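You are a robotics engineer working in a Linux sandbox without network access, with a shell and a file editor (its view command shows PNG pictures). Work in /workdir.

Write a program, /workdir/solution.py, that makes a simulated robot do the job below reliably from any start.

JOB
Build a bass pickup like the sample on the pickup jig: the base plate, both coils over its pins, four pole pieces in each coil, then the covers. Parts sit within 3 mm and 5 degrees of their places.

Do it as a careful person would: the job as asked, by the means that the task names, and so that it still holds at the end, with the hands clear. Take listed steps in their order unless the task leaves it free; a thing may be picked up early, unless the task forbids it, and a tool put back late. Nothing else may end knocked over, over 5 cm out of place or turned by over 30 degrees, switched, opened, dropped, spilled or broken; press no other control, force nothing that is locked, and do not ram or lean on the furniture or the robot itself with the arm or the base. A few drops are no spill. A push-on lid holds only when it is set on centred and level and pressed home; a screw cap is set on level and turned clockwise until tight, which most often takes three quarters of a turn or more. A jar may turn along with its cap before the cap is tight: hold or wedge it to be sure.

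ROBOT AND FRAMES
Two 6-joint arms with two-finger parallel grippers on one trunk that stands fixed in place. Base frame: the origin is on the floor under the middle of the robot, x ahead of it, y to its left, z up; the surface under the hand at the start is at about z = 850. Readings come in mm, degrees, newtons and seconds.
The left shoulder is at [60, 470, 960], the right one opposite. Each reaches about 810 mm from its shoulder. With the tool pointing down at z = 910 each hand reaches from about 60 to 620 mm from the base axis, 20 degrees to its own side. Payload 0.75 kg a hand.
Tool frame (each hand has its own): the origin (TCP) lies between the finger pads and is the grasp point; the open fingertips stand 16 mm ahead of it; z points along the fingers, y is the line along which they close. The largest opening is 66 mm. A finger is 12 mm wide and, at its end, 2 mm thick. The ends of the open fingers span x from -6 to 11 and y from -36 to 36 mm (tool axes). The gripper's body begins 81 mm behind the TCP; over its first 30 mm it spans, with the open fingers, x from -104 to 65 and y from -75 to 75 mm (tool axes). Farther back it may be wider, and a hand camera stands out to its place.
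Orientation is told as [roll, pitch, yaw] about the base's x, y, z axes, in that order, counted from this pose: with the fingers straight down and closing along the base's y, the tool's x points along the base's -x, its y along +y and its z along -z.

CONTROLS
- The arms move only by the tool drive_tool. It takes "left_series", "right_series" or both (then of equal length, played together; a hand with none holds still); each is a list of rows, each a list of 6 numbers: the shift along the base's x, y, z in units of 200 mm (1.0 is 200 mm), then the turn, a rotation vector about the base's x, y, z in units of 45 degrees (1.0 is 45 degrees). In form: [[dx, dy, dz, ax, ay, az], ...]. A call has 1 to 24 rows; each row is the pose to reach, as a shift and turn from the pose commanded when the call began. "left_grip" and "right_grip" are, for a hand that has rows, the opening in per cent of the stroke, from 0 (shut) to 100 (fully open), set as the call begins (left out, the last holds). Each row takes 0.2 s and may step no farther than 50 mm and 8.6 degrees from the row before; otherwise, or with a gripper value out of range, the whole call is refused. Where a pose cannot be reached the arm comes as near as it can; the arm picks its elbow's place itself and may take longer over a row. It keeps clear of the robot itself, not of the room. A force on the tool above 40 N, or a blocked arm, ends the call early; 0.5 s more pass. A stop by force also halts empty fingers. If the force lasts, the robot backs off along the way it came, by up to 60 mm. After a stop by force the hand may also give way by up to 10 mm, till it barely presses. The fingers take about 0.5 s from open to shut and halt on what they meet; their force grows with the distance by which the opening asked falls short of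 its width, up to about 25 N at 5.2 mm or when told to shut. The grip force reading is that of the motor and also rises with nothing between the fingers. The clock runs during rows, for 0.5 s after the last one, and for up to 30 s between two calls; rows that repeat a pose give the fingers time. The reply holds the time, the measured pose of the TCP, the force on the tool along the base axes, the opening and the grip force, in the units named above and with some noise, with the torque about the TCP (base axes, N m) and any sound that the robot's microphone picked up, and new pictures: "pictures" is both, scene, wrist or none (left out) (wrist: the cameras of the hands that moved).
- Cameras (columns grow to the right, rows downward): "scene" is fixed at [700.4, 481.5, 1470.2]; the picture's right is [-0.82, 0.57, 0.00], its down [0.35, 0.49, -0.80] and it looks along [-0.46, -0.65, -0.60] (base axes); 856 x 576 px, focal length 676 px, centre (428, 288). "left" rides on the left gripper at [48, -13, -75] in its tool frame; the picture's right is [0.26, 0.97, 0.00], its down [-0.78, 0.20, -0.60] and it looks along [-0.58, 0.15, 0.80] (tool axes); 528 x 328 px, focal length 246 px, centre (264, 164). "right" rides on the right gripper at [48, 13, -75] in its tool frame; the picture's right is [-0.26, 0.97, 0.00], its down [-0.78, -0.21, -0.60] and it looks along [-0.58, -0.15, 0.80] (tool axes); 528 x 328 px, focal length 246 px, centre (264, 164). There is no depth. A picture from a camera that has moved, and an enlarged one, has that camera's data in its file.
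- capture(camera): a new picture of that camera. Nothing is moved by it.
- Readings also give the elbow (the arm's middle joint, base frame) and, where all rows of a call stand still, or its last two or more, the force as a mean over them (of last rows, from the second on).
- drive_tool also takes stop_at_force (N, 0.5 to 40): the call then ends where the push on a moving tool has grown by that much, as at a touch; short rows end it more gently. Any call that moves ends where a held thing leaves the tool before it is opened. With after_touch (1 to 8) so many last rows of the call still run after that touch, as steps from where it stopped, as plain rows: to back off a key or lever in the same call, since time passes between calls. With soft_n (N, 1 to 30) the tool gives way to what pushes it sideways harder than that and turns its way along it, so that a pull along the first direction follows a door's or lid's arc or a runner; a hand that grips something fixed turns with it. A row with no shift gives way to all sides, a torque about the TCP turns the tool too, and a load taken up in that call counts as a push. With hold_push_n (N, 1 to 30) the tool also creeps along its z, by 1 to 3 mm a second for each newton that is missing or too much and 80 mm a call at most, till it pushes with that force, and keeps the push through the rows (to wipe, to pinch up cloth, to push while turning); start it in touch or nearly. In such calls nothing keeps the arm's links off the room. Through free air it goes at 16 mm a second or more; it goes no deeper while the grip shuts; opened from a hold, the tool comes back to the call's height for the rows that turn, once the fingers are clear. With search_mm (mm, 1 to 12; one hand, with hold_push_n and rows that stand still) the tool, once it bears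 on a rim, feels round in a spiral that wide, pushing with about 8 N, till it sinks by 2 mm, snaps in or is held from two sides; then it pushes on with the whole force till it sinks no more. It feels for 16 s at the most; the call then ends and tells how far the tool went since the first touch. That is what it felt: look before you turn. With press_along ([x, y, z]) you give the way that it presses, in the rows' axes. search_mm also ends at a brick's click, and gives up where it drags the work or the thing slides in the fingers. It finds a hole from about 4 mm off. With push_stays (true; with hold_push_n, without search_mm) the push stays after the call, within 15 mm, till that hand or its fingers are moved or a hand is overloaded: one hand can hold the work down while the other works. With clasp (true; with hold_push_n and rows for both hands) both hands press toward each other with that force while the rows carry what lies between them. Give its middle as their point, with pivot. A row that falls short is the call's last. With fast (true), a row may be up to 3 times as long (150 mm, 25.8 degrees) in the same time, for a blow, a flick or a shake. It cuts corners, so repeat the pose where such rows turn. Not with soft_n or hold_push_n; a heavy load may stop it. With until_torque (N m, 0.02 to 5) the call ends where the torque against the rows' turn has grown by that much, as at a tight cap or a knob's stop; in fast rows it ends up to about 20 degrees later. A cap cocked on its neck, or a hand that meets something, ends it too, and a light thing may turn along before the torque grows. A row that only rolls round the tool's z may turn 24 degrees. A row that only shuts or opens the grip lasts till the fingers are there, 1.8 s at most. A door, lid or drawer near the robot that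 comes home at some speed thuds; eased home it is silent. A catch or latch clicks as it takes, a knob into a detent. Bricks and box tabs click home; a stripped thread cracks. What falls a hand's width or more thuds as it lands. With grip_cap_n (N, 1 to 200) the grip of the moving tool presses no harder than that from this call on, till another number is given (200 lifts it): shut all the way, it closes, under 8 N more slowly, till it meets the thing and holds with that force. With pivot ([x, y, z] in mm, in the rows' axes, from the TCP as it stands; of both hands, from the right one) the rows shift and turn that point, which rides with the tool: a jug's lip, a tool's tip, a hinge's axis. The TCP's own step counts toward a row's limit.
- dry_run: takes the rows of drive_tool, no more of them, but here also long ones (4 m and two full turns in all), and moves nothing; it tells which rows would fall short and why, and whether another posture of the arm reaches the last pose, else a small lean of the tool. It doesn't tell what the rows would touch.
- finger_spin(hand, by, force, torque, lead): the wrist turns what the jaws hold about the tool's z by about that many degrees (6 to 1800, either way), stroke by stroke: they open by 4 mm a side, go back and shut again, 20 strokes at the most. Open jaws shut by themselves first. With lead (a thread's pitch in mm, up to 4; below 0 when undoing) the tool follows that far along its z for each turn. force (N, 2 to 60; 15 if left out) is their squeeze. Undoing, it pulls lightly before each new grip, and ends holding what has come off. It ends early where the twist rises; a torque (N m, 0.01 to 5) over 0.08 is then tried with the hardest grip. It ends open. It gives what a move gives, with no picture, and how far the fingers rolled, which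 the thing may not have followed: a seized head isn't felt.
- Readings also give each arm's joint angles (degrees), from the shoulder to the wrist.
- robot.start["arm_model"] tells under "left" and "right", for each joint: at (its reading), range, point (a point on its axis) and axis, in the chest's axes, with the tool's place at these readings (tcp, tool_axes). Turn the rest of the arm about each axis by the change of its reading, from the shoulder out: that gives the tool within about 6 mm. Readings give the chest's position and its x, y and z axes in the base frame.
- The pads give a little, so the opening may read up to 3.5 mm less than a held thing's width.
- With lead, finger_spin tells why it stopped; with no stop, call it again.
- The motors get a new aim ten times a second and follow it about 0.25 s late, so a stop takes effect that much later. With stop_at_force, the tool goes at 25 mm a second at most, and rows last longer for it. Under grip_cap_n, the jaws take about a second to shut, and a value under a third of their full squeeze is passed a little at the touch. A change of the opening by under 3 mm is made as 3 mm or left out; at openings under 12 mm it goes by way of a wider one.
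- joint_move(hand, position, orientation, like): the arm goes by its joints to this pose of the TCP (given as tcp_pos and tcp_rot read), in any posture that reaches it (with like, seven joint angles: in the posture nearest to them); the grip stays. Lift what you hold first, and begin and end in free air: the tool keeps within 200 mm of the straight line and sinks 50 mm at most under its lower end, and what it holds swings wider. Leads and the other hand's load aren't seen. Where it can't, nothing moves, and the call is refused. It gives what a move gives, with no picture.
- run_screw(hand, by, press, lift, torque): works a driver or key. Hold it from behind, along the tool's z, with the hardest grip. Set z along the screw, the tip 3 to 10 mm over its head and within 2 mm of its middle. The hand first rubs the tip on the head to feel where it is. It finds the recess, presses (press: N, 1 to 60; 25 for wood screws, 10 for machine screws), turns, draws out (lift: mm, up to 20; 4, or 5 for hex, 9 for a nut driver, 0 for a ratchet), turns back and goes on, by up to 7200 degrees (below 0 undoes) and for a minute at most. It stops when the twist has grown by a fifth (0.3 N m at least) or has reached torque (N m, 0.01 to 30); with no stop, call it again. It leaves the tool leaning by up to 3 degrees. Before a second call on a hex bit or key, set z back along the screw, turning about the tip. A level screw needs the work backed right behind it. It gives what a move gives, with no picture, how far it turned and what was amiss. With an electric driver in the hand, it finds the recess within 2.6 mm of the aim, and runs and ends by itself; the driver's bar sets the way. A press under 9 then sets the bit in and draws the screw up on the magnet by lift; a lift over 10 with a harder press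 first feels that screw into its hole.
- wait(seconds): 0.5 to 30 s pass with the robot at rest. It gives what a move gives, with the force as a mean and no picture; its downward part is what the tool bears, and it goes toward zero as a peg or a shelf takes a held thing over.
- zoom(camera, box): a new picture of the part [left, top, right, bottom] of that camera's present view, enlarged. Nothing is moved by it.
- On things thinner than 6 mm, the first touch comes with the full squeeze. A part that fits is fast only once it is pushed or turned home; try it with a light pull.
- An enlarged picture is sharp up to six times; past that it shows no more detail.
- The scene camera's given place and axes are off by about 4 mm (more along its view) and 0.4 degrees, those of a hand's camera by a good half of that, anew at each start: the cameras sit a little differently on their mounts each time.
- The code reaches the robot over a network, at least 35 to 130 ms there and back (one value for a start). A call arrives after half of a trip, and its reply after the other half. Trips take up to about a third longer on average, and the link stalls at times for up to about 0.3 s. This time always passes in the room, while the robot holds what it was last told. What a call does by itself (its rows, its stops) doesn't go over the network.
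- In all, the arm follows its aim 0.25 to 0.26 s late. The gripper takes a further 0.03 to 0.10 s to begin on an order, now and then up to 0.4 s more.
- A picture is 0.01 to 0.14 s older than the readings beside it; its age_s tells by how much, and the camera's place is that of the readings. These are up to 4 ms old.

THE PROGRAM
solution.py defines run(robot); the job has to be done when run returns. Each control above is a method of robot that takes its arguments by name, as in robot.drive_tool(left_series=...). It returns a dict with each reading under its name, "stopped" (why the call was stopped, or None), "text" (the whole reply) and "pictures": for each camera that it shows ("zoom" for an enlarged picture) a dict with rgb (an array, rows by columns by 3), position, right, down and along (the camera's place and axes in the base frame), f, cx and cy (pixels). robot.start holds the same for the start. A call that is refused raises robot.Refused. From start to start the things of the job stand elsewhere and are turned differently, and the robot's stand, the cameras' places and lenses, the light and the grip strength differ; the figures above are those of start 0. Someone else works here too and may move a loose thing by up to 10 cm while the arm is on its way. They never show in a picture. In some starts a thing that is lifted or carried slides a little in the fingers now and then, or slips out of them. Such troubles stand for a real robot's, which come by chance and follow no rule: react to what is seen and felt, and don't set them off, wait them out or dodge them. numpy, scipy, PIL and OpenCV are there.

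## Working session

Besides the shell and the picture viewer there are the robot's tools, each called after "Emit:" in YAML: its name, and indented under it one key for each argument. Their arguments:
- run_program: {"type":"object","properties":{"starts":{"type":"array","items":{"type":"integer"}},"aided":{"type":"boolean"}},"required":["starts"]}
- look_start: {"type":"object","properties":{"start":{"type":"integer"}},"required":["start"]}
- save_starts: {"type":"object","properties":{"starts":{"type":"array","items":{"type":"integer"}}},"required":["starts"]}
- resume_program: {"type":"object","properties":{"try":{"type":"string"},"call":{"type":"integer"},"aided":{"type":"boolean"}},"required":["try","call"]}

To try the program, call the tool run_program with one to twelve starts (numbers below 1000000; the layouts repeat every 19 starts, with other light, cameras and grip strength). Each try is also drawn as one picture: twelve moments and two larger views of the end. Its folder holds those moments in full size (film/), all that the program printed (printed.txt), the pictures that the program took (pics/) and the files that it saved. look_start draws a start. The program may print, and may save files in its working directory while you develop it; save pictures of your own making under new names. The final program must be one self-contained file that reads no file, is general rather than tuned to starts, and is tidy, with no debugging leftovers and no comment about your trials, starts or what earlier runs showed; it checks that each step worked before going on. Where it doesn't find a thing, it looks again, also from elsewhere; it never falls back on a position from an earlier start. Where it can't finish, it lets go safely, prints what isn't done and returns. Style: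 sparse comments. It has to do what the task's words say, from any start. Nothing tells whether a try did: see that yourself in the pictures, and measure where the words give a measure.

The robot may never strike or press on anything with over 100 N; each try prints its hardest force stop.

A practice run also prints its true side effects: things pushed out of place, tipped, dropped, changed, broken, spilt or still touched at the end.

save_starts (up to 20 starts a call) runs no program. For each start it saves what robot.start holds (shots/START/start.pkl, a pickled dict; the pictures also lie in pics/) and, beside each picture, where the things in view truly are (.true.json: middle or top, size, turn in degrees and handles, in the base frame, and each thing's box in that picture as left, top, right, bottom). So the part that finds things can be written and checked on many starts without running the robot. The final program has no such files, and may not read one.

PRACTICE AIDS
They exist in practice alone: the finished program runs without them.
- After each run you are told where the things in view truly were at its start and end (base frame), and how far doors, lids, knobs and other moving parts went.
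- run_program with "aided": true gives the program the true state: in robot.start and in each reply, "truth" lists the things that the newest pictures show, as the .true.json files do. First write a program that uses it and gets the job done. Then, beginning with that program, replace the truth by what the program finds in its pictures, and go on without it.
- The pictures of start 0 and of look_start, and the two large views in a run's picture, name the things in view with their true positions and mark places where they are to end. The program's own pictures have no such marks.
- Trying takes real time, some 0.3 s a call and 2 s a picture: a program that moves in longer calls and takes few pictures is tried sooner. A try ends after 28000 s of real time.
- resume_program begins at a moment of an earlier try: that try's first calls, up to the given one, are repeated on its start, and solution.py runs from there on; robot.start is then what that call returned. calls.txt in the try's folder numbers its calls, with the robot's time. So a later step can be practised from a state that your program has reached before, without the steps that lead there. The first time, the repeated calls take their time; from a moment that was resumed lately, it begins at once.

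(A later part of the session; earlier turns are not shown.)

```bash
cd /workdir; cat src/a_geom.py src/b_vis.py
```

```text
"""Builds a bass pickup on its jig: base plate, two coils, eight pole pieces, two covers.

Known shapes are fitted to the edges in the pictures. One Kalman filter holds the poses of the
things together with the errors of the arms and cameras, so each look also calibrates the robot.
Lengths are in mm and angles in radians.
"""
import functools
import itertools

import cv2
import numpy as np
from numpy.linalg import inv, norm
from scipy import fft
from scipy.spatial import ConvexHull
from scipy.spatial.transform import Rotation

DEG = np.pi / 180
TABLE = 850.0
UP = np.array([0.0, 0.0, 1.0])


class Mishap(Exception):
    """A step did not work out."""


# ---------------------------------------------------------------- poses

def pose(R=None, p=(0, 0, 0)):
    T = np.eye(4)
    T[:3, 3] = p
    if R is not None:
        T[:3, :3] = R
    return T


def turn(v):
    return Rotation.from_rotvec(v).as_matrix()


def flat(x, y, z, yaw=0.0):
    return pose(turn(UP * yaw), (x, y, z))


def raised(T, dz):
    return pose(p=UP * dz) @ T


def apply(T, X):
    return np.asarray(X, float) @ T[:3, :3].T + T[:3, 3]


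def twist(x):
    return pose(turn(x[3:]), x[:3])


def untwist(T):
    return np.r_[T[:3, 3], Rotation.from_matrix(T[:3, :3]).as_rotvec()]


def adjoint(T):
    R = T[:3, :3]
    return np.block([[R, np.cross(T[:3, 3], R.T).T], [np.zeros((3, 3)), R]])


def rebased(S, T):
    """The covariance of a twist about the frame T, as one about the frame that T is given in."""
    return adjoint(T) @ S @ adjoint(T).T


def yaw_of(T):
    return np.arctan2(T[1, 0], T[0, 0])


def is_lying(T):
    return abs(T[2, 2]) < 0.7


def unit(v):
    return np.asarray(v, float) / (norm(v) + 1e-12)


def spread(*sigmas):
    """Covariance of a twist from three lengths and three angles in degrees."""
    return np.diag(np.square(np.array(sigmas) * [1, 1, 1, DEG, DEG, DEG]))


# ---------------------------------------------------------------- shapes
# An edge is a row of point, tangent and the normal of a face that has to be in view.
# Each shape has its origin in the middle of its underside and its length along x.

def line(a, b, n, face=UP):
    a, b = np.array(a, float), np.array(b, float)
    s = (np.arange(n)[:, None] + 0.75) / (n + 0.5)
    return np.hstack([a + s * (b - a), np.tile(np.r_[unit(b - a), face], (n, 1))])


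def arc(x, y, z, r, n, middle=0.0, width=2 * np.pi, face=UP):
    a = middle + width * ((np.arange(n) + 0.5) / n - 0.5)
    out = np.stack([np.cos(a), np.sin(a), 0 * a], 1)
    return np.hstack([out * r + [x, y, z], np.cross(UP, out), np.tile(face, (n, 1))])


class Shape:
    def __init__(self, boxes, circles=(), step=2.5):
        """boxes: x, y, length, width, bottom, top; circles: x, y, z, radius, points."""
        edges = [arc(*c) for c in circles]
        for x, y, length, width, bottom, top in boxes:
            corners = np.array([(-1, -1), (1, -1), (1, 1), (-1, 1)]) * [length / 2, width / 2] + [x, y]
            for a, b in zip(corners, np.roll(corners, -1, 0)):
                n = int(norm(b - a) / step)
                edges += [line([*a, top], [*b, top], n),
                          line([*a, bottom], [*b, bottom], n // 2, np.cross(unit([*(b - a), 0]), UP))]
        self.rows = np.vstack(edges)
        self.low = np.array([(x - l / 2, y - w / 2, z) for x, y, l, w, z, _ in boxes])
        self.high = np.array([(x + l / 2, y + w / 2, z) for x, y, l, w, _, z in boxes])
        self.size = self.high.max(0) * [2, 2, 1]
        self.corners = np.array(list(itertools.product((-0.5, 0.5), (-0.5, 0.5), (0, 1)))) * self.size
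        sideways = np.c_[np.cross(self.rows[:, 3:6], UP)[:, :2] * 0.6, np.full(len(self.rows), -0.1)]
        inner = [self.distance(self.rows[:, :3] + sideways * [s, s, 1]) < 0 for s in (1, -1)]
        on_circle = np.arange(len(self.rows)) < sum(c[4] for c in circles)
        self.rows = self.rows[on_circle | ~(inner[0] & inner[1]) | (self.rows[:, 8] < 0.5)]

    def distance(self, X):
        outside = np.maximum(self.low - X[:, None], X[:, None] - self.high)
        return (norm(np.maximum(outside, 0), axis=2) + np.minimum(outside.max(2), 0)).min(1)

    def edges(self, eye):
        return self.rows

    def hides(self, eye, X):
        rays = (X - eye)[:, None] + 1e-9
        a, b = (self.low + 0.3 - eye) / rays, (self.high - 0.3 - eye) / rays
        enter, leave = np.minimum(a, b).max(2), np.maximum(a, b).min(2)
        return ((enter < leave) & (enter < 1) & (leave > 0)).any(1)


class Rod(Shape):
    """A chamfered cylinder, whose outline depends on where it is seen from."""

    def __init__(self, radius, length, chamfer):
        self.radius, self.length, self.chamfer = radius, length, chamfer
        super().__init__([(0, 0, 2 * radius, 2 * radius, 0, length)])

    def distance(self, X):
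        outside = np.c_[norm(X[:, :2], axis=1) - self.radius, np.abs(X[:, 2] - self.length / 2) - self.length / 2]
        return norm(np.maximum(outside, 0), axis=1) + np.minimum(outside.max(1), 0)

    def edges(self, eye):
        r, c = self.radius, self.chamfer
        near, far, out = (self.length, 0, 1) if eye[2] > self.length / 2 else (0, self.length, -1)
        face, toward = unit(eye), np.arctan2(eye[1], eye[0])
        side = r * np.array([-np.sin(toward), np.cos(toward)])
        steep = abs(eye[2] - near) / norm(eye - UP * near)
        rows = [line([*s, near - out * c], [*s, far + out * c], 12, face) for s in (side, -side)]
        rows.append(arc(0, 0, far + out * c, r, 8, toward, 2.6, face))
        if steep > 0.3:
            rows.append(arc(0, 0, near, r - c, 20, face=face))
        rows.append(arc(0, 0, near - out * c, r, 12, toward, 2 * np.pi if steep > 0.8 else 3.4, face))
        return np.vstack(rows)


SIDES = (1, -1)
BORES = (-18, -6, 6, 18)
SOCKETS = [(x, y) for x in (-60, -20, 20, 60) for y in (-20, 20)]
SOCKET_FLOOR = 8.0
REST_HEIGHT = 13.0
SHAPES = {
    'jig': Shape([(0, 0, 190, 85, 0, 12)] + [(40.2 * s, -17 * s, 80, 22, 12, 20) for s in SIDES],
                 [c for s in SIDES for c in ((73 * s, 26 * s, 12, 4, 10), (73 * s, -17 * s, 27.2, 2, 8))], 4.5),
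    'plate': Shape([(37.2 * s, -17 * s, 86, 34, 0, 3) for s in SIDES] + [(0, 0, 32, 20, 0, 3)],
                   [(73 * s, -17 * s, 3, 2.65, 12) for s in SIDES], 3.5),
    'rest': Shape([(0, 0, 150, 60, 0, 6)] + [(40 * s, -17 * s, 48, 18, 6, 13) for s in SIDES], step=4),
    'holder': Shape([(0, 0, 160, 70, 0, 14)], [(x, y, 14, 4.75, 10) for x, y in SOCKETS], 4.5),
    'coil': Shape([(0, 0, 62, 24, 0, 14)],
                  [(x, 0, 14, 4.35, 16) for x in BORES] + [(27 * s, 0, 14, 1.85, 8) for s in SIDES]),
    'cover': Shape([(0, 0, 68, 30, 0, 16.3)], [(x, 0, 16.3, 4.8, 16) for x in BORES]),
    'pole': Rod(4.0, 19.0, 0.9),
    'sample': Shape([(0, 0, 170, 75, 0, 8), (0, 39.5, 100, 3, 0, 55)] + [(37.2 * s, -17 * s, 86, 34, 8, 11) for s in SIDES]
                    + [(30 * s, -17 * s, 68, 30, 11, 27.3) for s in SIDES],
                    [(30 * s + x, -17 * s, 27.3, 4.8, 14) for s in SIDES for x in BORES], 3.5),
}


# ---------------------------------------------------------------- pictures

class Picture:
    def __init__(self, rgb, f, centre, source, mask=None):
        self.rgb, self.f, self.centre, self.source = rgb, float(f), np.array(centre, float), source
        self.size = np.array(rgb.shape[1::-1])
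        self.mask = np.zeros(rgb.shape[:2], bool) if mask is None else mask
        self.cache = {}

    @classmethod
    def of(cls, shot, source):
        return cls(np.asarray(shot['rgb'], np.uint8), shot['f'], (shot['cx'] - 0.5, shot['cy'] - 0.5), source)

    def pixels(self, X):
        return X[..., :2] * (self.f / np.maximum(X[..., 2:], 1.0)) + self.centre.astype(X.dtype)

    def shows(self, uv, margin=3):
        ok = ((uv > margin) & (uv < self.size - 1 - margin)).all(-1)
        ok[ok] = ~self.mask[uv[ok][:, 1].astype(int), uv[ok][:, 0].astype(int)]
        return ok

    def around(self, uv, margin):
        a = np.clip(uv.min(0) - margin, 0, self.size - 16).astype(int)
        b = np.clip(uv.max(0) + margin, a + 16, self.size).astype(int)
        window = np.s_[a[1]:b[1], a[0]:b[0]]
        return Picture(self.rgb[window], self.f, self.centre - a, self.source, self.mask[window])

    def masked(self, mask):
        return Picture(self.rgb, self.f, self.centre, self.source, mask > 0)

    def soft(self, sigma):
        if sigma not in self.cache:
            self.cache[sigma] = cv2.GaussianBlur(self.rgb.astype(np.float32), (0, 0), sigma)
        return self.cache[sigma]

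    def whiteness(self, sigma):
        sigma = usual_blur(sigma)
        if ('white', sigma) not in self.cache:
            self.cache['white', sigma] = cv2.GaussianBlur(self.rgb.min(2).astype(np.float32), (0, 0), sigma) * ~self.mask
        return self.cache['white', sigma]

    def grain(self, sigma):
        """Edge directions as cosine and sine of the doubled angle, scaled by local prominence."""
        sigma = usual_blur(sigma)
        if ('grain', sigma) not in self.cache:
            gx, gy = (cv2.Sobel(self.soft(sigma), cv2.CV_32F, *d) * (sigma / 8) for d in ((1, 0), (0, 1)))
            energy = (gx * gx + gy * gy).sum(2) * ~self.mask
            weight = ~self.mask / (energy + cv2.GaussianBlur(energy, (0, 0), 3 * sigma) + 3)
            both = [(gy * gy - gx * gx).sum(2) * weight, -2 * (gx * gy).sum(2) * weight]
            self.cache['grain', sigma] = np.dstack(both).astype(np.float32)
        return self.cache['grain', sigma]

    def project(self, M, edges):
        """Camera points, pixels and pixel tangents of edges at the pose M in the camera's frame."""
        X = apply(M, edges[:, :3])
        uv = self.pixels(X)
        along = self.pixels(X + 0.1 * edges[:, 3:6] @ M[:3, :3].T) - uv
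        return X, uv, along / (norm(along, axis=1, keepdims=True) + 1e-9)

    def agreement(self, uv, along, sigma):
        """For each row of pixel sets, how well edges with the given tangents show there."""
        doubled = np.stack([along[:, 0] ** 2 - along[:, 1] ** 2, 2 * along[:, 0] * along[:, 1]], 1)
        return sample(self.grain(sigma), uv).reshape(len(uv), -1) @ doubled.ravel() / len(along)

    def nearest_edges(self, uv, along, radius):
        """Offsets along the normals to the most likely edge; NaN where there is none."""
        normal = along[:, ::-1] * [1, -1]
        steps = np.arange(-radius - 1, radius + 2)
        grid = uv[:, None] + steps[:, None] * normal[:, None]
        image = self.soft(0.8 if radius < 7 else 1.4)
        profile = sum(sample(image, grid + k * along[:, None]) for k in (-1.5, 0, 1.5))
        slope = norm(profile[:, 2:] - profile[:, :-2], axis=2) / 6
        slope *= sample((~self.mask).astype(np.float32), grid)[:, 1:-1] > 0.99
        a, b, c = slope[:, :-2], slope[:, 1:-1], slope[:, 2:]
        peaks = b * ((b >= a) & (b > c) & (b > 2) & (a * c > 0))
        best = np.argmax(np.sqrt(peaks) * np.exp(-(steps[2:-2] / radius) ** 2), 1)
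        at = np.arange(len(uv)), best
        offset = steps[2:-2][best] + 0.5 * (a[at] - c[at]) / np.minimum(a[at] - 2 * b[at] + c[at], -1e-6)
        return np.where(peaks[at] > 0, offset, np.nan), normal


def usual_blur(sigma):
    return 1.25 ** round(np.log(max(sigma, 0.8)) / np.log(1.25))


def sample(image, uv):
    return cv2.remap(image, uv.astype(np.float32), None, cv2.INTER_LINEAR)


def pixel_jacobian(picture, M, edges, X, normal):
    a = picture.f / X[:, 2:] * np.c_[normal, -(normal * X[:, :2]).sum(1) / X[:, 2]] @ M[:3, :3]
    return np.c_[a, np.cross(edges[:, :3], a)]


class Fit:
    """A pose in a camera's frame, with the quadratic form of what the edges say about it."""

    def __init__(self, M, quality=0.0, seen=0, H=None, b=None):
        self.M, self.quality, self.seen, self.H, self.b = M, quality, seen, H, b


def refine(picture, M, prior, S, outline, radius):
    """Pulls the edges onto the picture, from M, under the prior pose with covariance S."""
    stiffness = inv(S)
    for reach in np.geomspace(max(radius, 3), 3, 4).round().astype(int):
        edges = outline(M)
        _, uv, along = picture.project(M, edges)
        keep = picture.shows(uv)
        if keep.sum() < 12:
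            return Fit(M)
        edges, uv, along = edges[keep], uv[keep], along[keep]
        offset, normal = picture.nearest_edges(uv, along, reach)
        found = np.isfinite(offset)
        target = uv + np.nan_to_num(offset)[:, None] * normal
        for scale in (0.5, 0.3, 0.22, 0.22):
            X = apply(M, edges[:, :3])
            miss = ((target - picture.pixels(X)) * normal).sum(1)
            J = pixel_jacobian(picture, M, edges, X, normal)
            weight = found / (1 + (miss / (scale * reach)) ** 2) ** 2 * (4 / reach) ** 2
            H, b = J.T @ (J * weight[:, None]), J.T @ (weight * miss)
            step = np.linalg.solve(H + stiffness, b - stiffness @ untwist(inv(prior) @ M))
            M = M @ twist(step)
    _, uv, along = picture.project(M, edges)
    quality = picture.agreement(uv[None], along, 0.12 * picture.f / norm(M[:3, 3]))[0]
    return Fit(M, quality, len(edges), H, b - H @ step)


def locate(picture, prior, S, outline, step):
    """Tries many poses drawn from the prior on blurred edges and refines the best few."""
    edges = outline(prior)
    if len(edges) < 12:
        return Fit(prior)
    X, uv, along = picture.project(prior, edges)
    step *= picture.f / norm(X.mean(0))
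    root = np.linalg.cholesky(S)
    J = pixel_jacobian(picture, prior, edges, X, along[:, ::-1] * [1, -1]) @ root
    widths = np.linalg.svd(J, compute_uv=False) / np.sqrt(len(edges))
    picture = picture.around(uv, 20 + 6 * norm(widths))
    if widths[0] < 0.5 * step:
        return refine(picture, prior, prior, S, outline, 3 + 4 * widths[0])
    count = int(min(30000, 60 * np.prod(np.maximum(1, 2 * widths / step))))
    draws = np.random.default_rng(0).normal(0, 1.25, (count, 6))
    draws[0] = 0
    few = np.linspace(0, len(edges) - 1, min(len(edges), 110)).astype(int)
    X, moves = X[few].astype(np.float32), (draws @ root.T).astype(np.float32)
    levers = np.stack([np.broadcast_to(e, (len(few), 3)) for e in np.eye(3)]
                      + [np.cross(e, edges[few, :3]) for e in np.eye(3)]) @ prior[:3, :3].T
    levers = levers.reshape(6, -1).astype(np.float32)
    scores = np.concatenate([
        picture.agreement(picture.pixels(X + (part @ levers).reshape(len(part), -1, 3)), along[few], 0.8 * step)
        for part in np.array_split(moves, 1 + count // 4000)]) - 0.002 * (draws ** 2).sum(1)
    fits = []
    for _ in range(1 + min(6, count // 300)):
        best = np.argmax(scores)
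        fit = refine(picture, prior @ twist(moves[best].astype(float)), prior, S, outline, 2.5 * step)
        miss = np.linalg.solve(root, untwist(inv(prior) @ fit.M))
        fits.append((fit.quality * min(1, fit.seen / (0.6 * max(picture.shows(picture.project(prior, edges)[1]).sum(), 1)))
                     - 0.002 * miss @ miss, len(fits), fit))
        scores[norm((draws - draws[best]) @ np.linalg.qr(J)[1].T, axis=1) < 0.8 * step * np.sqrt(len(edges))] = -9
    return max(fits)[2]


def peaks(scores, count, gap):
    """Row and column of the highest separate peaks."""
    scores, found = scores.copy(), []
    for _ in range(count):
        row, column = np.unravel_index(np.argmax(scores), scores.shape)
        found.append((row, column))
        cv2.circle(scores, (int(column), int(row)), gap, -9, -1)
    return found


def ground_grid(area, z, step):
    x, y = np.meshgrid(np.arange(area[0], area[1], step), np.arange(area[2], area[3], step))
    return np.dstack([x, y, np.full(x.shape, z)])


def scan_tops(picture, camera, shape, base, area, count):
    """Likely poses of a flat-topped shape, from its top edges in a view from above."""
    rows = shape.rows[shape.rows[:, 8] > 0.5]
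    heights, tally = np.unique(rows[:, 2], return_counts=True)
    rows = rows[rows[:, 2] == heights[np.argmax(tally)]]
    step = 1.4 if shape.size[0] < 100 else 2.5
    grid = ground_grid(area, base + rows[0, 2], step)
    X = apply(inv(camera), grid)
    uv = picture.pixels(X)
    blur = round(max(0.8, 0.4 * step * picture.f / np.median(norm(X, axis=2))), 1)
    above = Picture(sample(picture.soft(blur), uv), 1, (0, 0), None, ~picture.shows(uv, 8))
    half = int(norm(shape.size[:2]) / 2 / step) + 2
    padded = [fft.next_fast_len(n + half) for n in grid.shape[:2]]
    spectrum = fft.fft2(above.grain(0.8).view(np.complex64)[..., 0], padded)
    best, best_yaw = np.full(grid.shape[:2], -9, np.float32), np.zeros(grid.shape[:2])
    for yaw in np.arange(0, np.pi, 1.6 / half):
        u, v = (rows[:, :3] @ turn(UP * yaw).T / step)[:, :2].round().astype(int).T
        kernel = np.zeros(padded, np.complex64)
        np.add.at(kernel, (-v, -u), np.exp(-2j * (np.arctan2(rows[:, 4], rows[:, 3]) + yaw)) / len(rows))
        score = fft.ifft2(spectrum * fft.fft2(kernel)).real[:grid.shape[0], :grid.shape[1]]
        best_yaw[score > best] = yaw
        best = np.maximum(best, score)
    return [flat(*grid[at][:2], base, best_yaw[at]) for at in peaks(best, count, int(20 / step))]


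def gleam(picture, M, moves):
    """For each shift of a lying pole piece, how much lighter its back is than all around it."""
    eye = inv(M)[:3, 3]
    spots = [(0, 3.5), (0, 9.5), (0, 15.5), (0, -4.5), (0, 23.5), (-7, 6), (-7, 13), (7, 6), (7, 13)]
    X = apply(M, [aside * unit([-eye[1], eye[0], 0]) + along * UP for aside, along in spots]).astype(np.float32)
    light = sample(picture.whiteness(1.3 * picture.f / M[2, 3]), picture.pixels(X + moves))
    back, around = light[:, :3].min(1), light[:, 3:].max(1)
    return np.clip((back - around) / (back + 20), 0, 1) * (light > 0).all(1)


def rod_outline(picture, M, moves):
    """For each shift of a pole piece, how well both its flanks and its ends show."""
    edges = SHAPES['pole'].edges(inv(M)[:3, 3])
    flank = np.abs(edges[:, 5]) > 0.9
    X, _, along = picture.project(M, edges)
    flanks, ends = (np.maximum(0, picture.agreement(picture.pixels(X[part].astype(np.float32) + moves),
                                                    along[part], 0.5 * picture.f / M[2, 3]))
                    for part in (np.flatnonzero(flank)[1::3], np.flatnonzero(~flank)[::2]))
    return np.sqrt(flanks) * ends


def scan_rods(picture, camera, stances, rate, area, count):
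    """The best rated poses of a pole piece in any of the stances, which are poses above the base's origin."""
    grid = ground_grid(area, 0.0, 1.0)
    best, best_stance = np.full(grid.shape[:2], -9, np.float32), np.zeros(grid.shape[:2], int)
    for row, column in itertools.product(range(0, grid.shape[0], 60), range(0, grid.shape[1], 60)):
        window = np.s_[row:row + 60, column:column + 60]
        shifts = grid[window].reshape(-1, 3)
        moves = ((shifts - shifts.mean(0)) @ camera[:3, :3]).astype(np.float32)[:, None]
        for k, stance in enumerate(stances):
            M = inv(camera) @ pose(p=shifts.mean(0)) @ stance
            uv = picture.pixels(M[:3, 3])
            if M[2, 3] < 40 or (uv < -200).any() or (uv > picture.size + 200).any():
                break
            score = rate(picture, M, moves).reshape(best[window].shape)
            best_stance[window][score > best[window]] = k
            best[window] = np.maximum(best[window], score)
    return [pose(p=grid[at]) @ stances[best_stance[at]] for at in peaks(best, count, 7)]
```

```bash
cd /workdir; cat src/c_world.py src/d_find.py
```

```text
# ---------------------------------------------------------------- what is known

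COUNTS = {'jig': 1, 'sample': 1, 'holder': 1, 'plate': 1, 'rest': 1, 'cover': 2, 'coil': 2, 'pole': 8}
LOOK_NOISE = spread(0.08, 0.08, 0.1, 0.08, 0.08, 0.06)


class Thing:
    def __init__(self, kind, T):
        self.kind, self.shape, self.T = kind, SHAPES[kind], T
        self.grain, self.enough, self.faintest = (0.5, 20, 0.22) if kind == 'pole' else (1.0, 35, 0.35)
        self.slot = None
        self.placed = False
        self.failures = 0

    @property
    def middle(self):
        return apply(self.T, UP * self.shape.size[2] / 2)

    @property
    def corners(self):
        return apply(self.T, self.shape.corners)

    @property
    def upright(self):
        return abs(self.T[2, 2]) > 0.99

    def nudge(self, step):
        self.T = self.T @ twist(step)

    def own(self, S):
        """A covariance in the base's axes, as one in the thing's frame; a pole piece has no spin."""
        free = np.diag([1, 1, 1, 1, 1, self.kind != 'pole'])
        return free @ rebased(S, inv(self.T) @ pose(p=self.middle)) @ free

    def distance(self, X):
        return self.shape.distance((X - self.T[:3, 3]) @ self.T[:3, :3])


class World:
    """The filter. Its members are things and cameras, each with a slot of error states."""

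    def __init__(self):
        self.P = np.zeros((0, 0))
        self.members = []
        self.clues = []

    @property
    def things(self):
        return [m for m in self.members if isinstance(m, Thing)]

    def of_kind(self, kind):
        return [t for t in self.things if t.kind == kind]

    def lacks(self, kind):
        return len(self.of_kind(kind)) < COUNTS[kind]

    def add(self, member, cov):
        member.slot = np.arange(len(self.P), len(self.P) + len(cov))
        self.P = np.pad(self.P, (0, len(cov)))
        self.members.append(member)
        self.loosen(member, cov)
        return member

    def remove(self, member):
        if member in self.members:
            self.members.remove(member)
            keep = np.delete(np.arange(len(self.P)), member.slot)
            self.P = self.P[np.ix_(keep, keep)]
            for other in self.members:
                other.slot = np.searchsorted(keep, other.slot)

    def loosen(self, member, cov):
        self.P[np.ix_(member.slot, member.slot)] += cov

    def outline(self, thing, camera, M):
        """The edges of a thing that the camera can see when the thing has the pose M in its frame."""
        eye = inv(M)[:3, 3]
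        edges = thing.shape.edges(eye)
        rays = eye - edges[:, :3]
        edges = edges[(rays * edges[:, 6:9]).sum(1) > 0.15 * norm(rays, axis=1)]
        T = thing.T if camera is None else camera @ M
        for other in self.things if camera is not None else []:
            if other is not thing and norm(other.T[:3, 3] - T[:3, 3]) < 200:
                into = inv(other.T) @ thing.T
                edges = edges[~other.shape.hides(apply(inv(other.T), camera[:3, 3]), apply(into, edges[:, :3]))]
        return edges if thing.kind == 'pole' else edges[~thing.shape.hides(eye, edges[:, :3])]

    def predict(self, source, thing):
        camera, moves = source.camera()
        J = np.zeros((6, len(self.P)))
        J[:, source.slot] = -adjoint(inv(thing.T)) @ moves
        J[:, thing.slot] = np.eye(6)
        return inv(camera) @ thing.T, J

    def fit(self, picture, thing, M, S):
        camera = picture.source.camera()[0]
        fit = locate(picture, M, S, lambda at: self.outline(thing, camera, at), thing.grain)
        if thing.kind == 'pole' and is_lying(thing.T) and fit.seen:
            across = unit(np.cross(fit.M[:3, 2], fit.M[:3, 3]))
            fit.quality += 0.5 * gleam(picture, fit.M, np.outer((-2.5, -1.2, 0, 1.2, 2.5), across)[:, None]).max()
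        return fit

    def match(self, picture, thing, slack=0.0):
        """Looks for a thing where it is expected, with the given further uncertainty."""
        M, J = self.predict(picture.source, thing)
        S = J @ self.P @ J.T + LOOK_NOISE + slack
        fit = self.fit(picture, thing, M, S)
        miss = untwist(inv(M) @ fit.M)
        fit.surprise = miss @ np.linalg.solve(S - slack, miss)
        return fit

    def update(self, source, thing, fit):
        total = np.zeros(len(self.P))
        for _ in range(3):
            M, J = self.predict(source, thing)
            PJ = self.P @ J.T
            damp = inv(np.eye(6) + fit.H @ (J @ PJ + LOOK_NOISE))
            step = PJ @ damp @ (fit.b - fit.H @ (untwist(inv(fit.M) @ M) - J @ total)) - total
            total += step
            for member in self.members:
                member.nudge(step[member.slot])
        self.P -= PJ @ damp @ fit.H @ PJ.T
        self.P = (self.P + self.P.T) / 2

    def see(self, picture, thing, slack=0.0):
        """Matches a thing and learns from it. With slack, the thing may have moved by that much."""
        fit, doubtful = self.match(picture, thing), np.any(slack)
        if doubtful and not (convincing(thing, fit, 0.2) and fit.surprise < 30):
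            wider = self.match(picture, thing, slack)
            if convincing(thing, wider, 0.12) and (wider.quality > fit.quality + 0.06 or fit.surprise >= 30):
                self.loosen(thing, slack)
                fit, fit.surprise = wider, 0.0
        if not convincing(thing, fit, 0.07 * doubtful) or fit.surprise > 60:
            return False
        self.update(picture.source, thing, fit)
        return True

    def clearance(self, X, ignore=()):
        """The least distance of the points from the things, up to 30 mm."""
        low, high = X.min(0), X.max(0)
        near = [t for t in self.things if t not in ignore
                and np.maximum(low - t.T[:3, 3], t.T[:3, 3] - high).max() < 30 + 0.7 * t.shape.size.max()]
        return min([30.0] + [t.distance(X).min() for t in near])


def convincing(thing, fit, margin=0.0):
    return fit.quality > thing.faintest + margin + 0.01 * max(0, thing.enough - fit.seen)


def camera_of(shot):
    u, _, vt = np.linalg.svd(np.stack([shot['right'], shot['down'], shot['along']], 1))
    return pose(u @ vt, shot['position'])


class Scene:
    """The fixed camera."""

    def __init__(self, robot, world):
        self.robot, self.T = robot, camera_of(robot.start['pictures']['scene'])
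        world.add(self, spread(4, 4, 9, 0.4, 0.4, 0.4))

    def camera(self):
        return self.T, adjoint(self.T)

    def nudge(self, step):
        self.T = self.T @ twist(step)

    def panorama(self, area, scale=3):
        """The whole view, made sharp by enlarged pictures where it shows the area."""
        whole = Picture.of(self.robot.capture(camera='scene')['pictures']['scene'], self)
        rgb = cv2.resize(whole.rgb, None, fx=scale, fy=scale, interpolation=cv2.INTER_CUBIC).astype(np.float32)
        centre = (whole.centre + 0.5) * scale - 0.5
        wanted = whole.pixels(apply(inv(self.T), ground_grid(area, TABLE + 10, 15)).reshape(-1, 3))
        tile = whole.size // scale
        for cell in itertools.product(range(scale), repeat=2):
            corner = tile * cell
            if ((wanted > corner) & (wanted < corner + tile)).all(1).any():
                box = [int(v) for v in (*corner, *(corner + tile))]
                part = Picture.of(self.robot.zoom(camera='scene', box=box)['pictures']['zoom'], self)
                ratio = scale * whole.f / part.f
                shift = centre - ratio * part.centre - corner * scale
                window = np.s_[box[1] * scale:box[3] * scale, box[0] * scale:box[2] * scale]
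                sharp = cv2.warpAffine(part.rgb.astype(np.float32), np.c_[np.eye(2) * ratio, shift],
                                       rgb[window].shape[1::-1], borderMode=cv2.BORDER_REPLICATE)
                rgb[window] = sharp + cv2.GaussianBlur(rgb[window] - sharp, (0, 0), 10)
        return Picture(np.clip(rgb, 0, 255).astype(np.uint8), whole.f * scale, centre, self)


# ---------------------------------------------------------------- finding things

BENCH = (180, 700, -660, 440)
RESTING = spread(0.001, 0.001, 0.15, 0.08, 0.08, 0.001)
PROPPED = spread(1, 1, 2, 7, 7, 5)
ANYWHERE = spread(30, 30, 0, 0, 0, 20)
CHANCE = 0.2
STANDING = [flat(0, 0, TABLE)]
LYING = [flat(0, 0, TABLE + 4, yaw) @ pose(turn([0, np.pi / 2, 0])) @ pose(p=-9.5 * UP)
         for yaw in np.arange(0, np.pi, np.pi / 12)]
LEANING = [flat(0, 0, 1.7, yaw) @ pose(turn([0, 27 * DEG, 0]), (-1.2, 0, 0)) for yaw in np.arange(0, 2 * np.pi, np.pi / 6)]


def square(point, reach):
    return point[0] - reach, point[0] + reach, point[1] - reach, point[1] + reach


def fill_outline(mask, uv):
    cv2.fillConvexPoly(mask, cv2.convexHull(np.int32(np.clip(uv, -2e4, 2e4).round())), 1)


def unexplained(world, picture):
    """The picture with the edges of the known things masked."""
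    camera, mask = picture.source.camera()[0], picture.mask.astype(np.uint8)
    for thing in world.things:
        M = inv(camera) @ thing.T
        edges = world.outline(thing, camera, M)
        if len(edges) and apply(M, thing.shape.corners)[:, 2].min() > 30:
            scale = picture.f / M[2, 3]
            _, uv, along = picture.project(M, edges)
            if thing.kind in ('jig', 'holder', 'rest', 'plate'):
                for a, b in zip(uv - 2.4 * scale * along, uv + 2.4 * scale * along):
                    cv2.line(mask, tuple(np.int32(a).tolist()), tuple(np.int32(b).tolist()), 1, int(1.5 * scale) + 1)
            else:
                fill_outline(mask, picture.pixels(apply(M, thing.shape.corners)))
    return picture.masked(mask)


def supported(world, thing, eye):
    """The pose moved along the line of sight until the thing rests on whatever is under it."""
    ray = (eye - thing.middle) / (eye - thing.middle)[2]
    heights = np.arange(45.0, 0.0, -1.0)
    feet = np.r_[thing.middle[:2], TABLE - 0.5] + heights[:, None] * ray
    inside = np.any([np.zeros(len(feet), bool)] + [t.distance(feet) < 0 for t in world.things if t.kind != 'pole'], axis=0)
    return pose(p=ray * heights[inside].max(initial=0.0)) @ thing.T


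def pole_likeness(world, picture, thing, fit):
    """High only where the end, both flanks and the foot all show, and the end is the lighter part."""
    edges = world.outline(thing, picture.source.camera()[0], fit.M)
    if len(edges) < 20:
        return 0.0
    _, uv, along = picture.project(fit.M, edges)
    eye = inv(fit.M)[:3, 3]
    near = edges[:, 2] > 18
    flank = np.abs(edges[:, 5]) > 0.9
    left = edges[:, :2] @ [-eye[1], eye[0]] > 0
    parts = [near & ~flank & left, near & ~flank & ~left, flank & left, flank & ~left, ~near & ~flank]
    close = picture.around(uv, 25)
    shift = close.centre - picture.centre
    scores = [close.agreement(uv[None, p] + shift, along[p], 0.2 * picture.f / fit.M[2, 3])[0]
              for p in parts if p.sum() >= 4]
    if len(scores) < 4:
        return 0.0
    likeness = np.mean(np.sqrt(np.maximum(scores, 0))) ** 2
    body = np.r_[unit(eye[:2]) * 4, 0]
    points = apply(fit.M, [UP * 19, body + UP * 14, body + UP * 10])
    end, *flanks = sample(close.soft(1.0), close.pixels(points)[None])[0].min(1)
    return likeness + 0.3 * np.clip((end - np.mean(flanks)) / (end + 10) - 0.15, -0.6, 0.15)


def candidates(world, fresh, kind, area, askew):
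    camera, shape = fresh.source.camera()[0], SHAPES[kind]
    if kind == 'rest':
        return [raised(t.T, TABLE - t.T[2, 3]) for t in world.of_kind('plate')]
    if kind == 'plate':
        return scan_tops(fresh, camera, shape, TABLE + REST_HEIGHT, area, 3)
    if kind == 'sample':
        return [T @ flat(0, 0, 0, yaw) for T in scan_tops(fresh, camera, shape, TABLE, area, 6) for yaw in (0, np.pi)]
    if kind in ('jig', 'holder'):
        return scan_tops(fresh, camera, shape, TABLE, area, 3)
    if kind != 'pole':
        return [supported(world, Thing(kind, T), camera[:3, 3]) for T in scan_tops(fresh, camera, shape, TABLE, area, 6)]
    found = [supported(world, Thing(kind, T), camera[:3, 3]) for way in [(STANDING, rod_outline)] + [(LYING, gleam)] * askew
             for T in scan_rods(fresh, camera, *way, area, 30 if area is BENCH else 5)]
    for holder, (x, y) in itertools.product(world.of_kind('holder'), SOCKETS):
        socket = holder.T @ flat(x, y, SOCKET_FLOOR)
        if area[0] < socket[0, 3] < area[1] and area[2] < socket[1, 3] < area[3]:
            found += [socket] + [socket @ T for T in LEANING] * askew
    return found


class Sighting:
    """A guess at a thing, fitted to the picture and rated."""

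    def __init__(self, world, picture, kind, T, propped=False):
        self.thing = thing = Thing(kind, T)
        self.slack = RESTING + PROPPED * (propped or 0.1 < abs(T[2, 2]) < 0.99)
        camera, moves = picture.source.camera()
        errors = adjoint(pose(p=-thing.middle)) @ moves
        _, _, height, roll, pitch, _ = np.diag(errors @ world.P[np.ix_(*[picture.source.slot] * 2)] @ errors.T)
        if kind == 'plate':
            self.slack, height = self.slack + spread(0, 0, 8, 0, 0, 0), height + 50
        ray = np.r_[(camera[:3, 3] - thing.middle) / (camera[2, 3] - thing.middle[2]), 0, 0, 0]
        shift, yaw = {'pole': (0.8, 5), 'rest': (4, 2)}.get(kind, (1.5, 2))
        S = (spread(shift, shift, 0.1, 0.2, 0.2, yaw) + PROPPED * (self.slack[3, 3] > DEG ** 2)
             + np.outer(ray, ray) * (height + 1) + np.diag([0, 0, 0, roll, pitch, 0]))
        self.fit = world.fit(picture, thing, inv(camera) @ T, thing.own(S) + LOOK_NOISE / 10)
        self.merit = self.fit.quality if self.fit.seen >= thing.enough else 0.0
        if kind == 'pole' and is_lying(T):
            self.merit -= 0.06
        elif kind == 'pole' and self.merit:
            in_socket = any(holder.distance(T[None, :3, 3])[0] < -5 for holder in world.of_kind('holder'))
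            self.merit = pole_likeness(world, picture, thing, self.fit) + 0.08 * in_socket
        self.merit -= 0.1 * propped
        self.T, self.ray = camera @ self.fit.M, unit(ray[:3])
        if self.merit > CHANCE:
            self.merit += max([clue.merit - CHANCE for clue in world.clues if self.confirms(clue)], default=0.0)

    def confirms(self, other):
        """Whether the same was seen in the same place from another side."""
        middles = [apply(s.T, UP * s.thing.shape.size[2] / 2) for s in (self, other)]
        return (other.thing.kind == self.thing.kind and norm(middles[0] - middles[1]) < 6
                and abs(self.T[:3, 2] @ other.T[:3, 2]) > 0.95 and self.ray @ other.ray < 0.97)

    def is_new(self, world, eye):
        thing = self.thing
        core = np.vstack([thing.middle, (thing.corners + thing.middle) / 2])
        ray = unit(thing.middle - eye)
        return (world.clearance(core, world.of_kind('holder') if thing.kind == 'pole' else ()) > 0.5
                and all(norm(np.cross(ray, other.middle - thing.middle)) > 10 for other in world.of_kind(thing.kind)))


def detect(world, picture, kind, area=BENCH, askew=False, least=0.42, avoid=()):
    """Adds missing things of a kind that clearly show in the picture; returns the doubtful places."""
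    if not world.lacks(kind):
        return []
    fresh, eye = unexplained(world, picture), picture.source.camera()[0][:3, 3]
    view = fresh if kind == 'pole' else picture
    sightings = [Sighting(world, view, kind, T) for T in candidates(world, fresh, kind, area, askew)]
    sightings.sort(key=lambda s: -s.merit)
    if askew and area is not BENCH:
        sightings += [Sighting(world, view, kind, s.thing.T, True) for s in sightings[:4]]
    hints = []
    for sighting in sorted(sightings, key=lambda s: -s.merit):
        thing = sighting.thing
        if sighting.merit < CHANCE or not world.lacks(kind) or not sighting.is_new(world, eye):
            continue
        if sighting.merit > least and all(norm(thing.middle - spot) > 10 for spot in avoid):
            world.add(thing, thing.own(sighting.slack + ANYWHERE))
            world.update(picture.source, thing, sighting.fit)
        else:
            world.clues.append(sighting)
            if all(norm(thing.middle - hint) > 20 for hint in hints):
                hints.append(thing.middle)
    return hints
```

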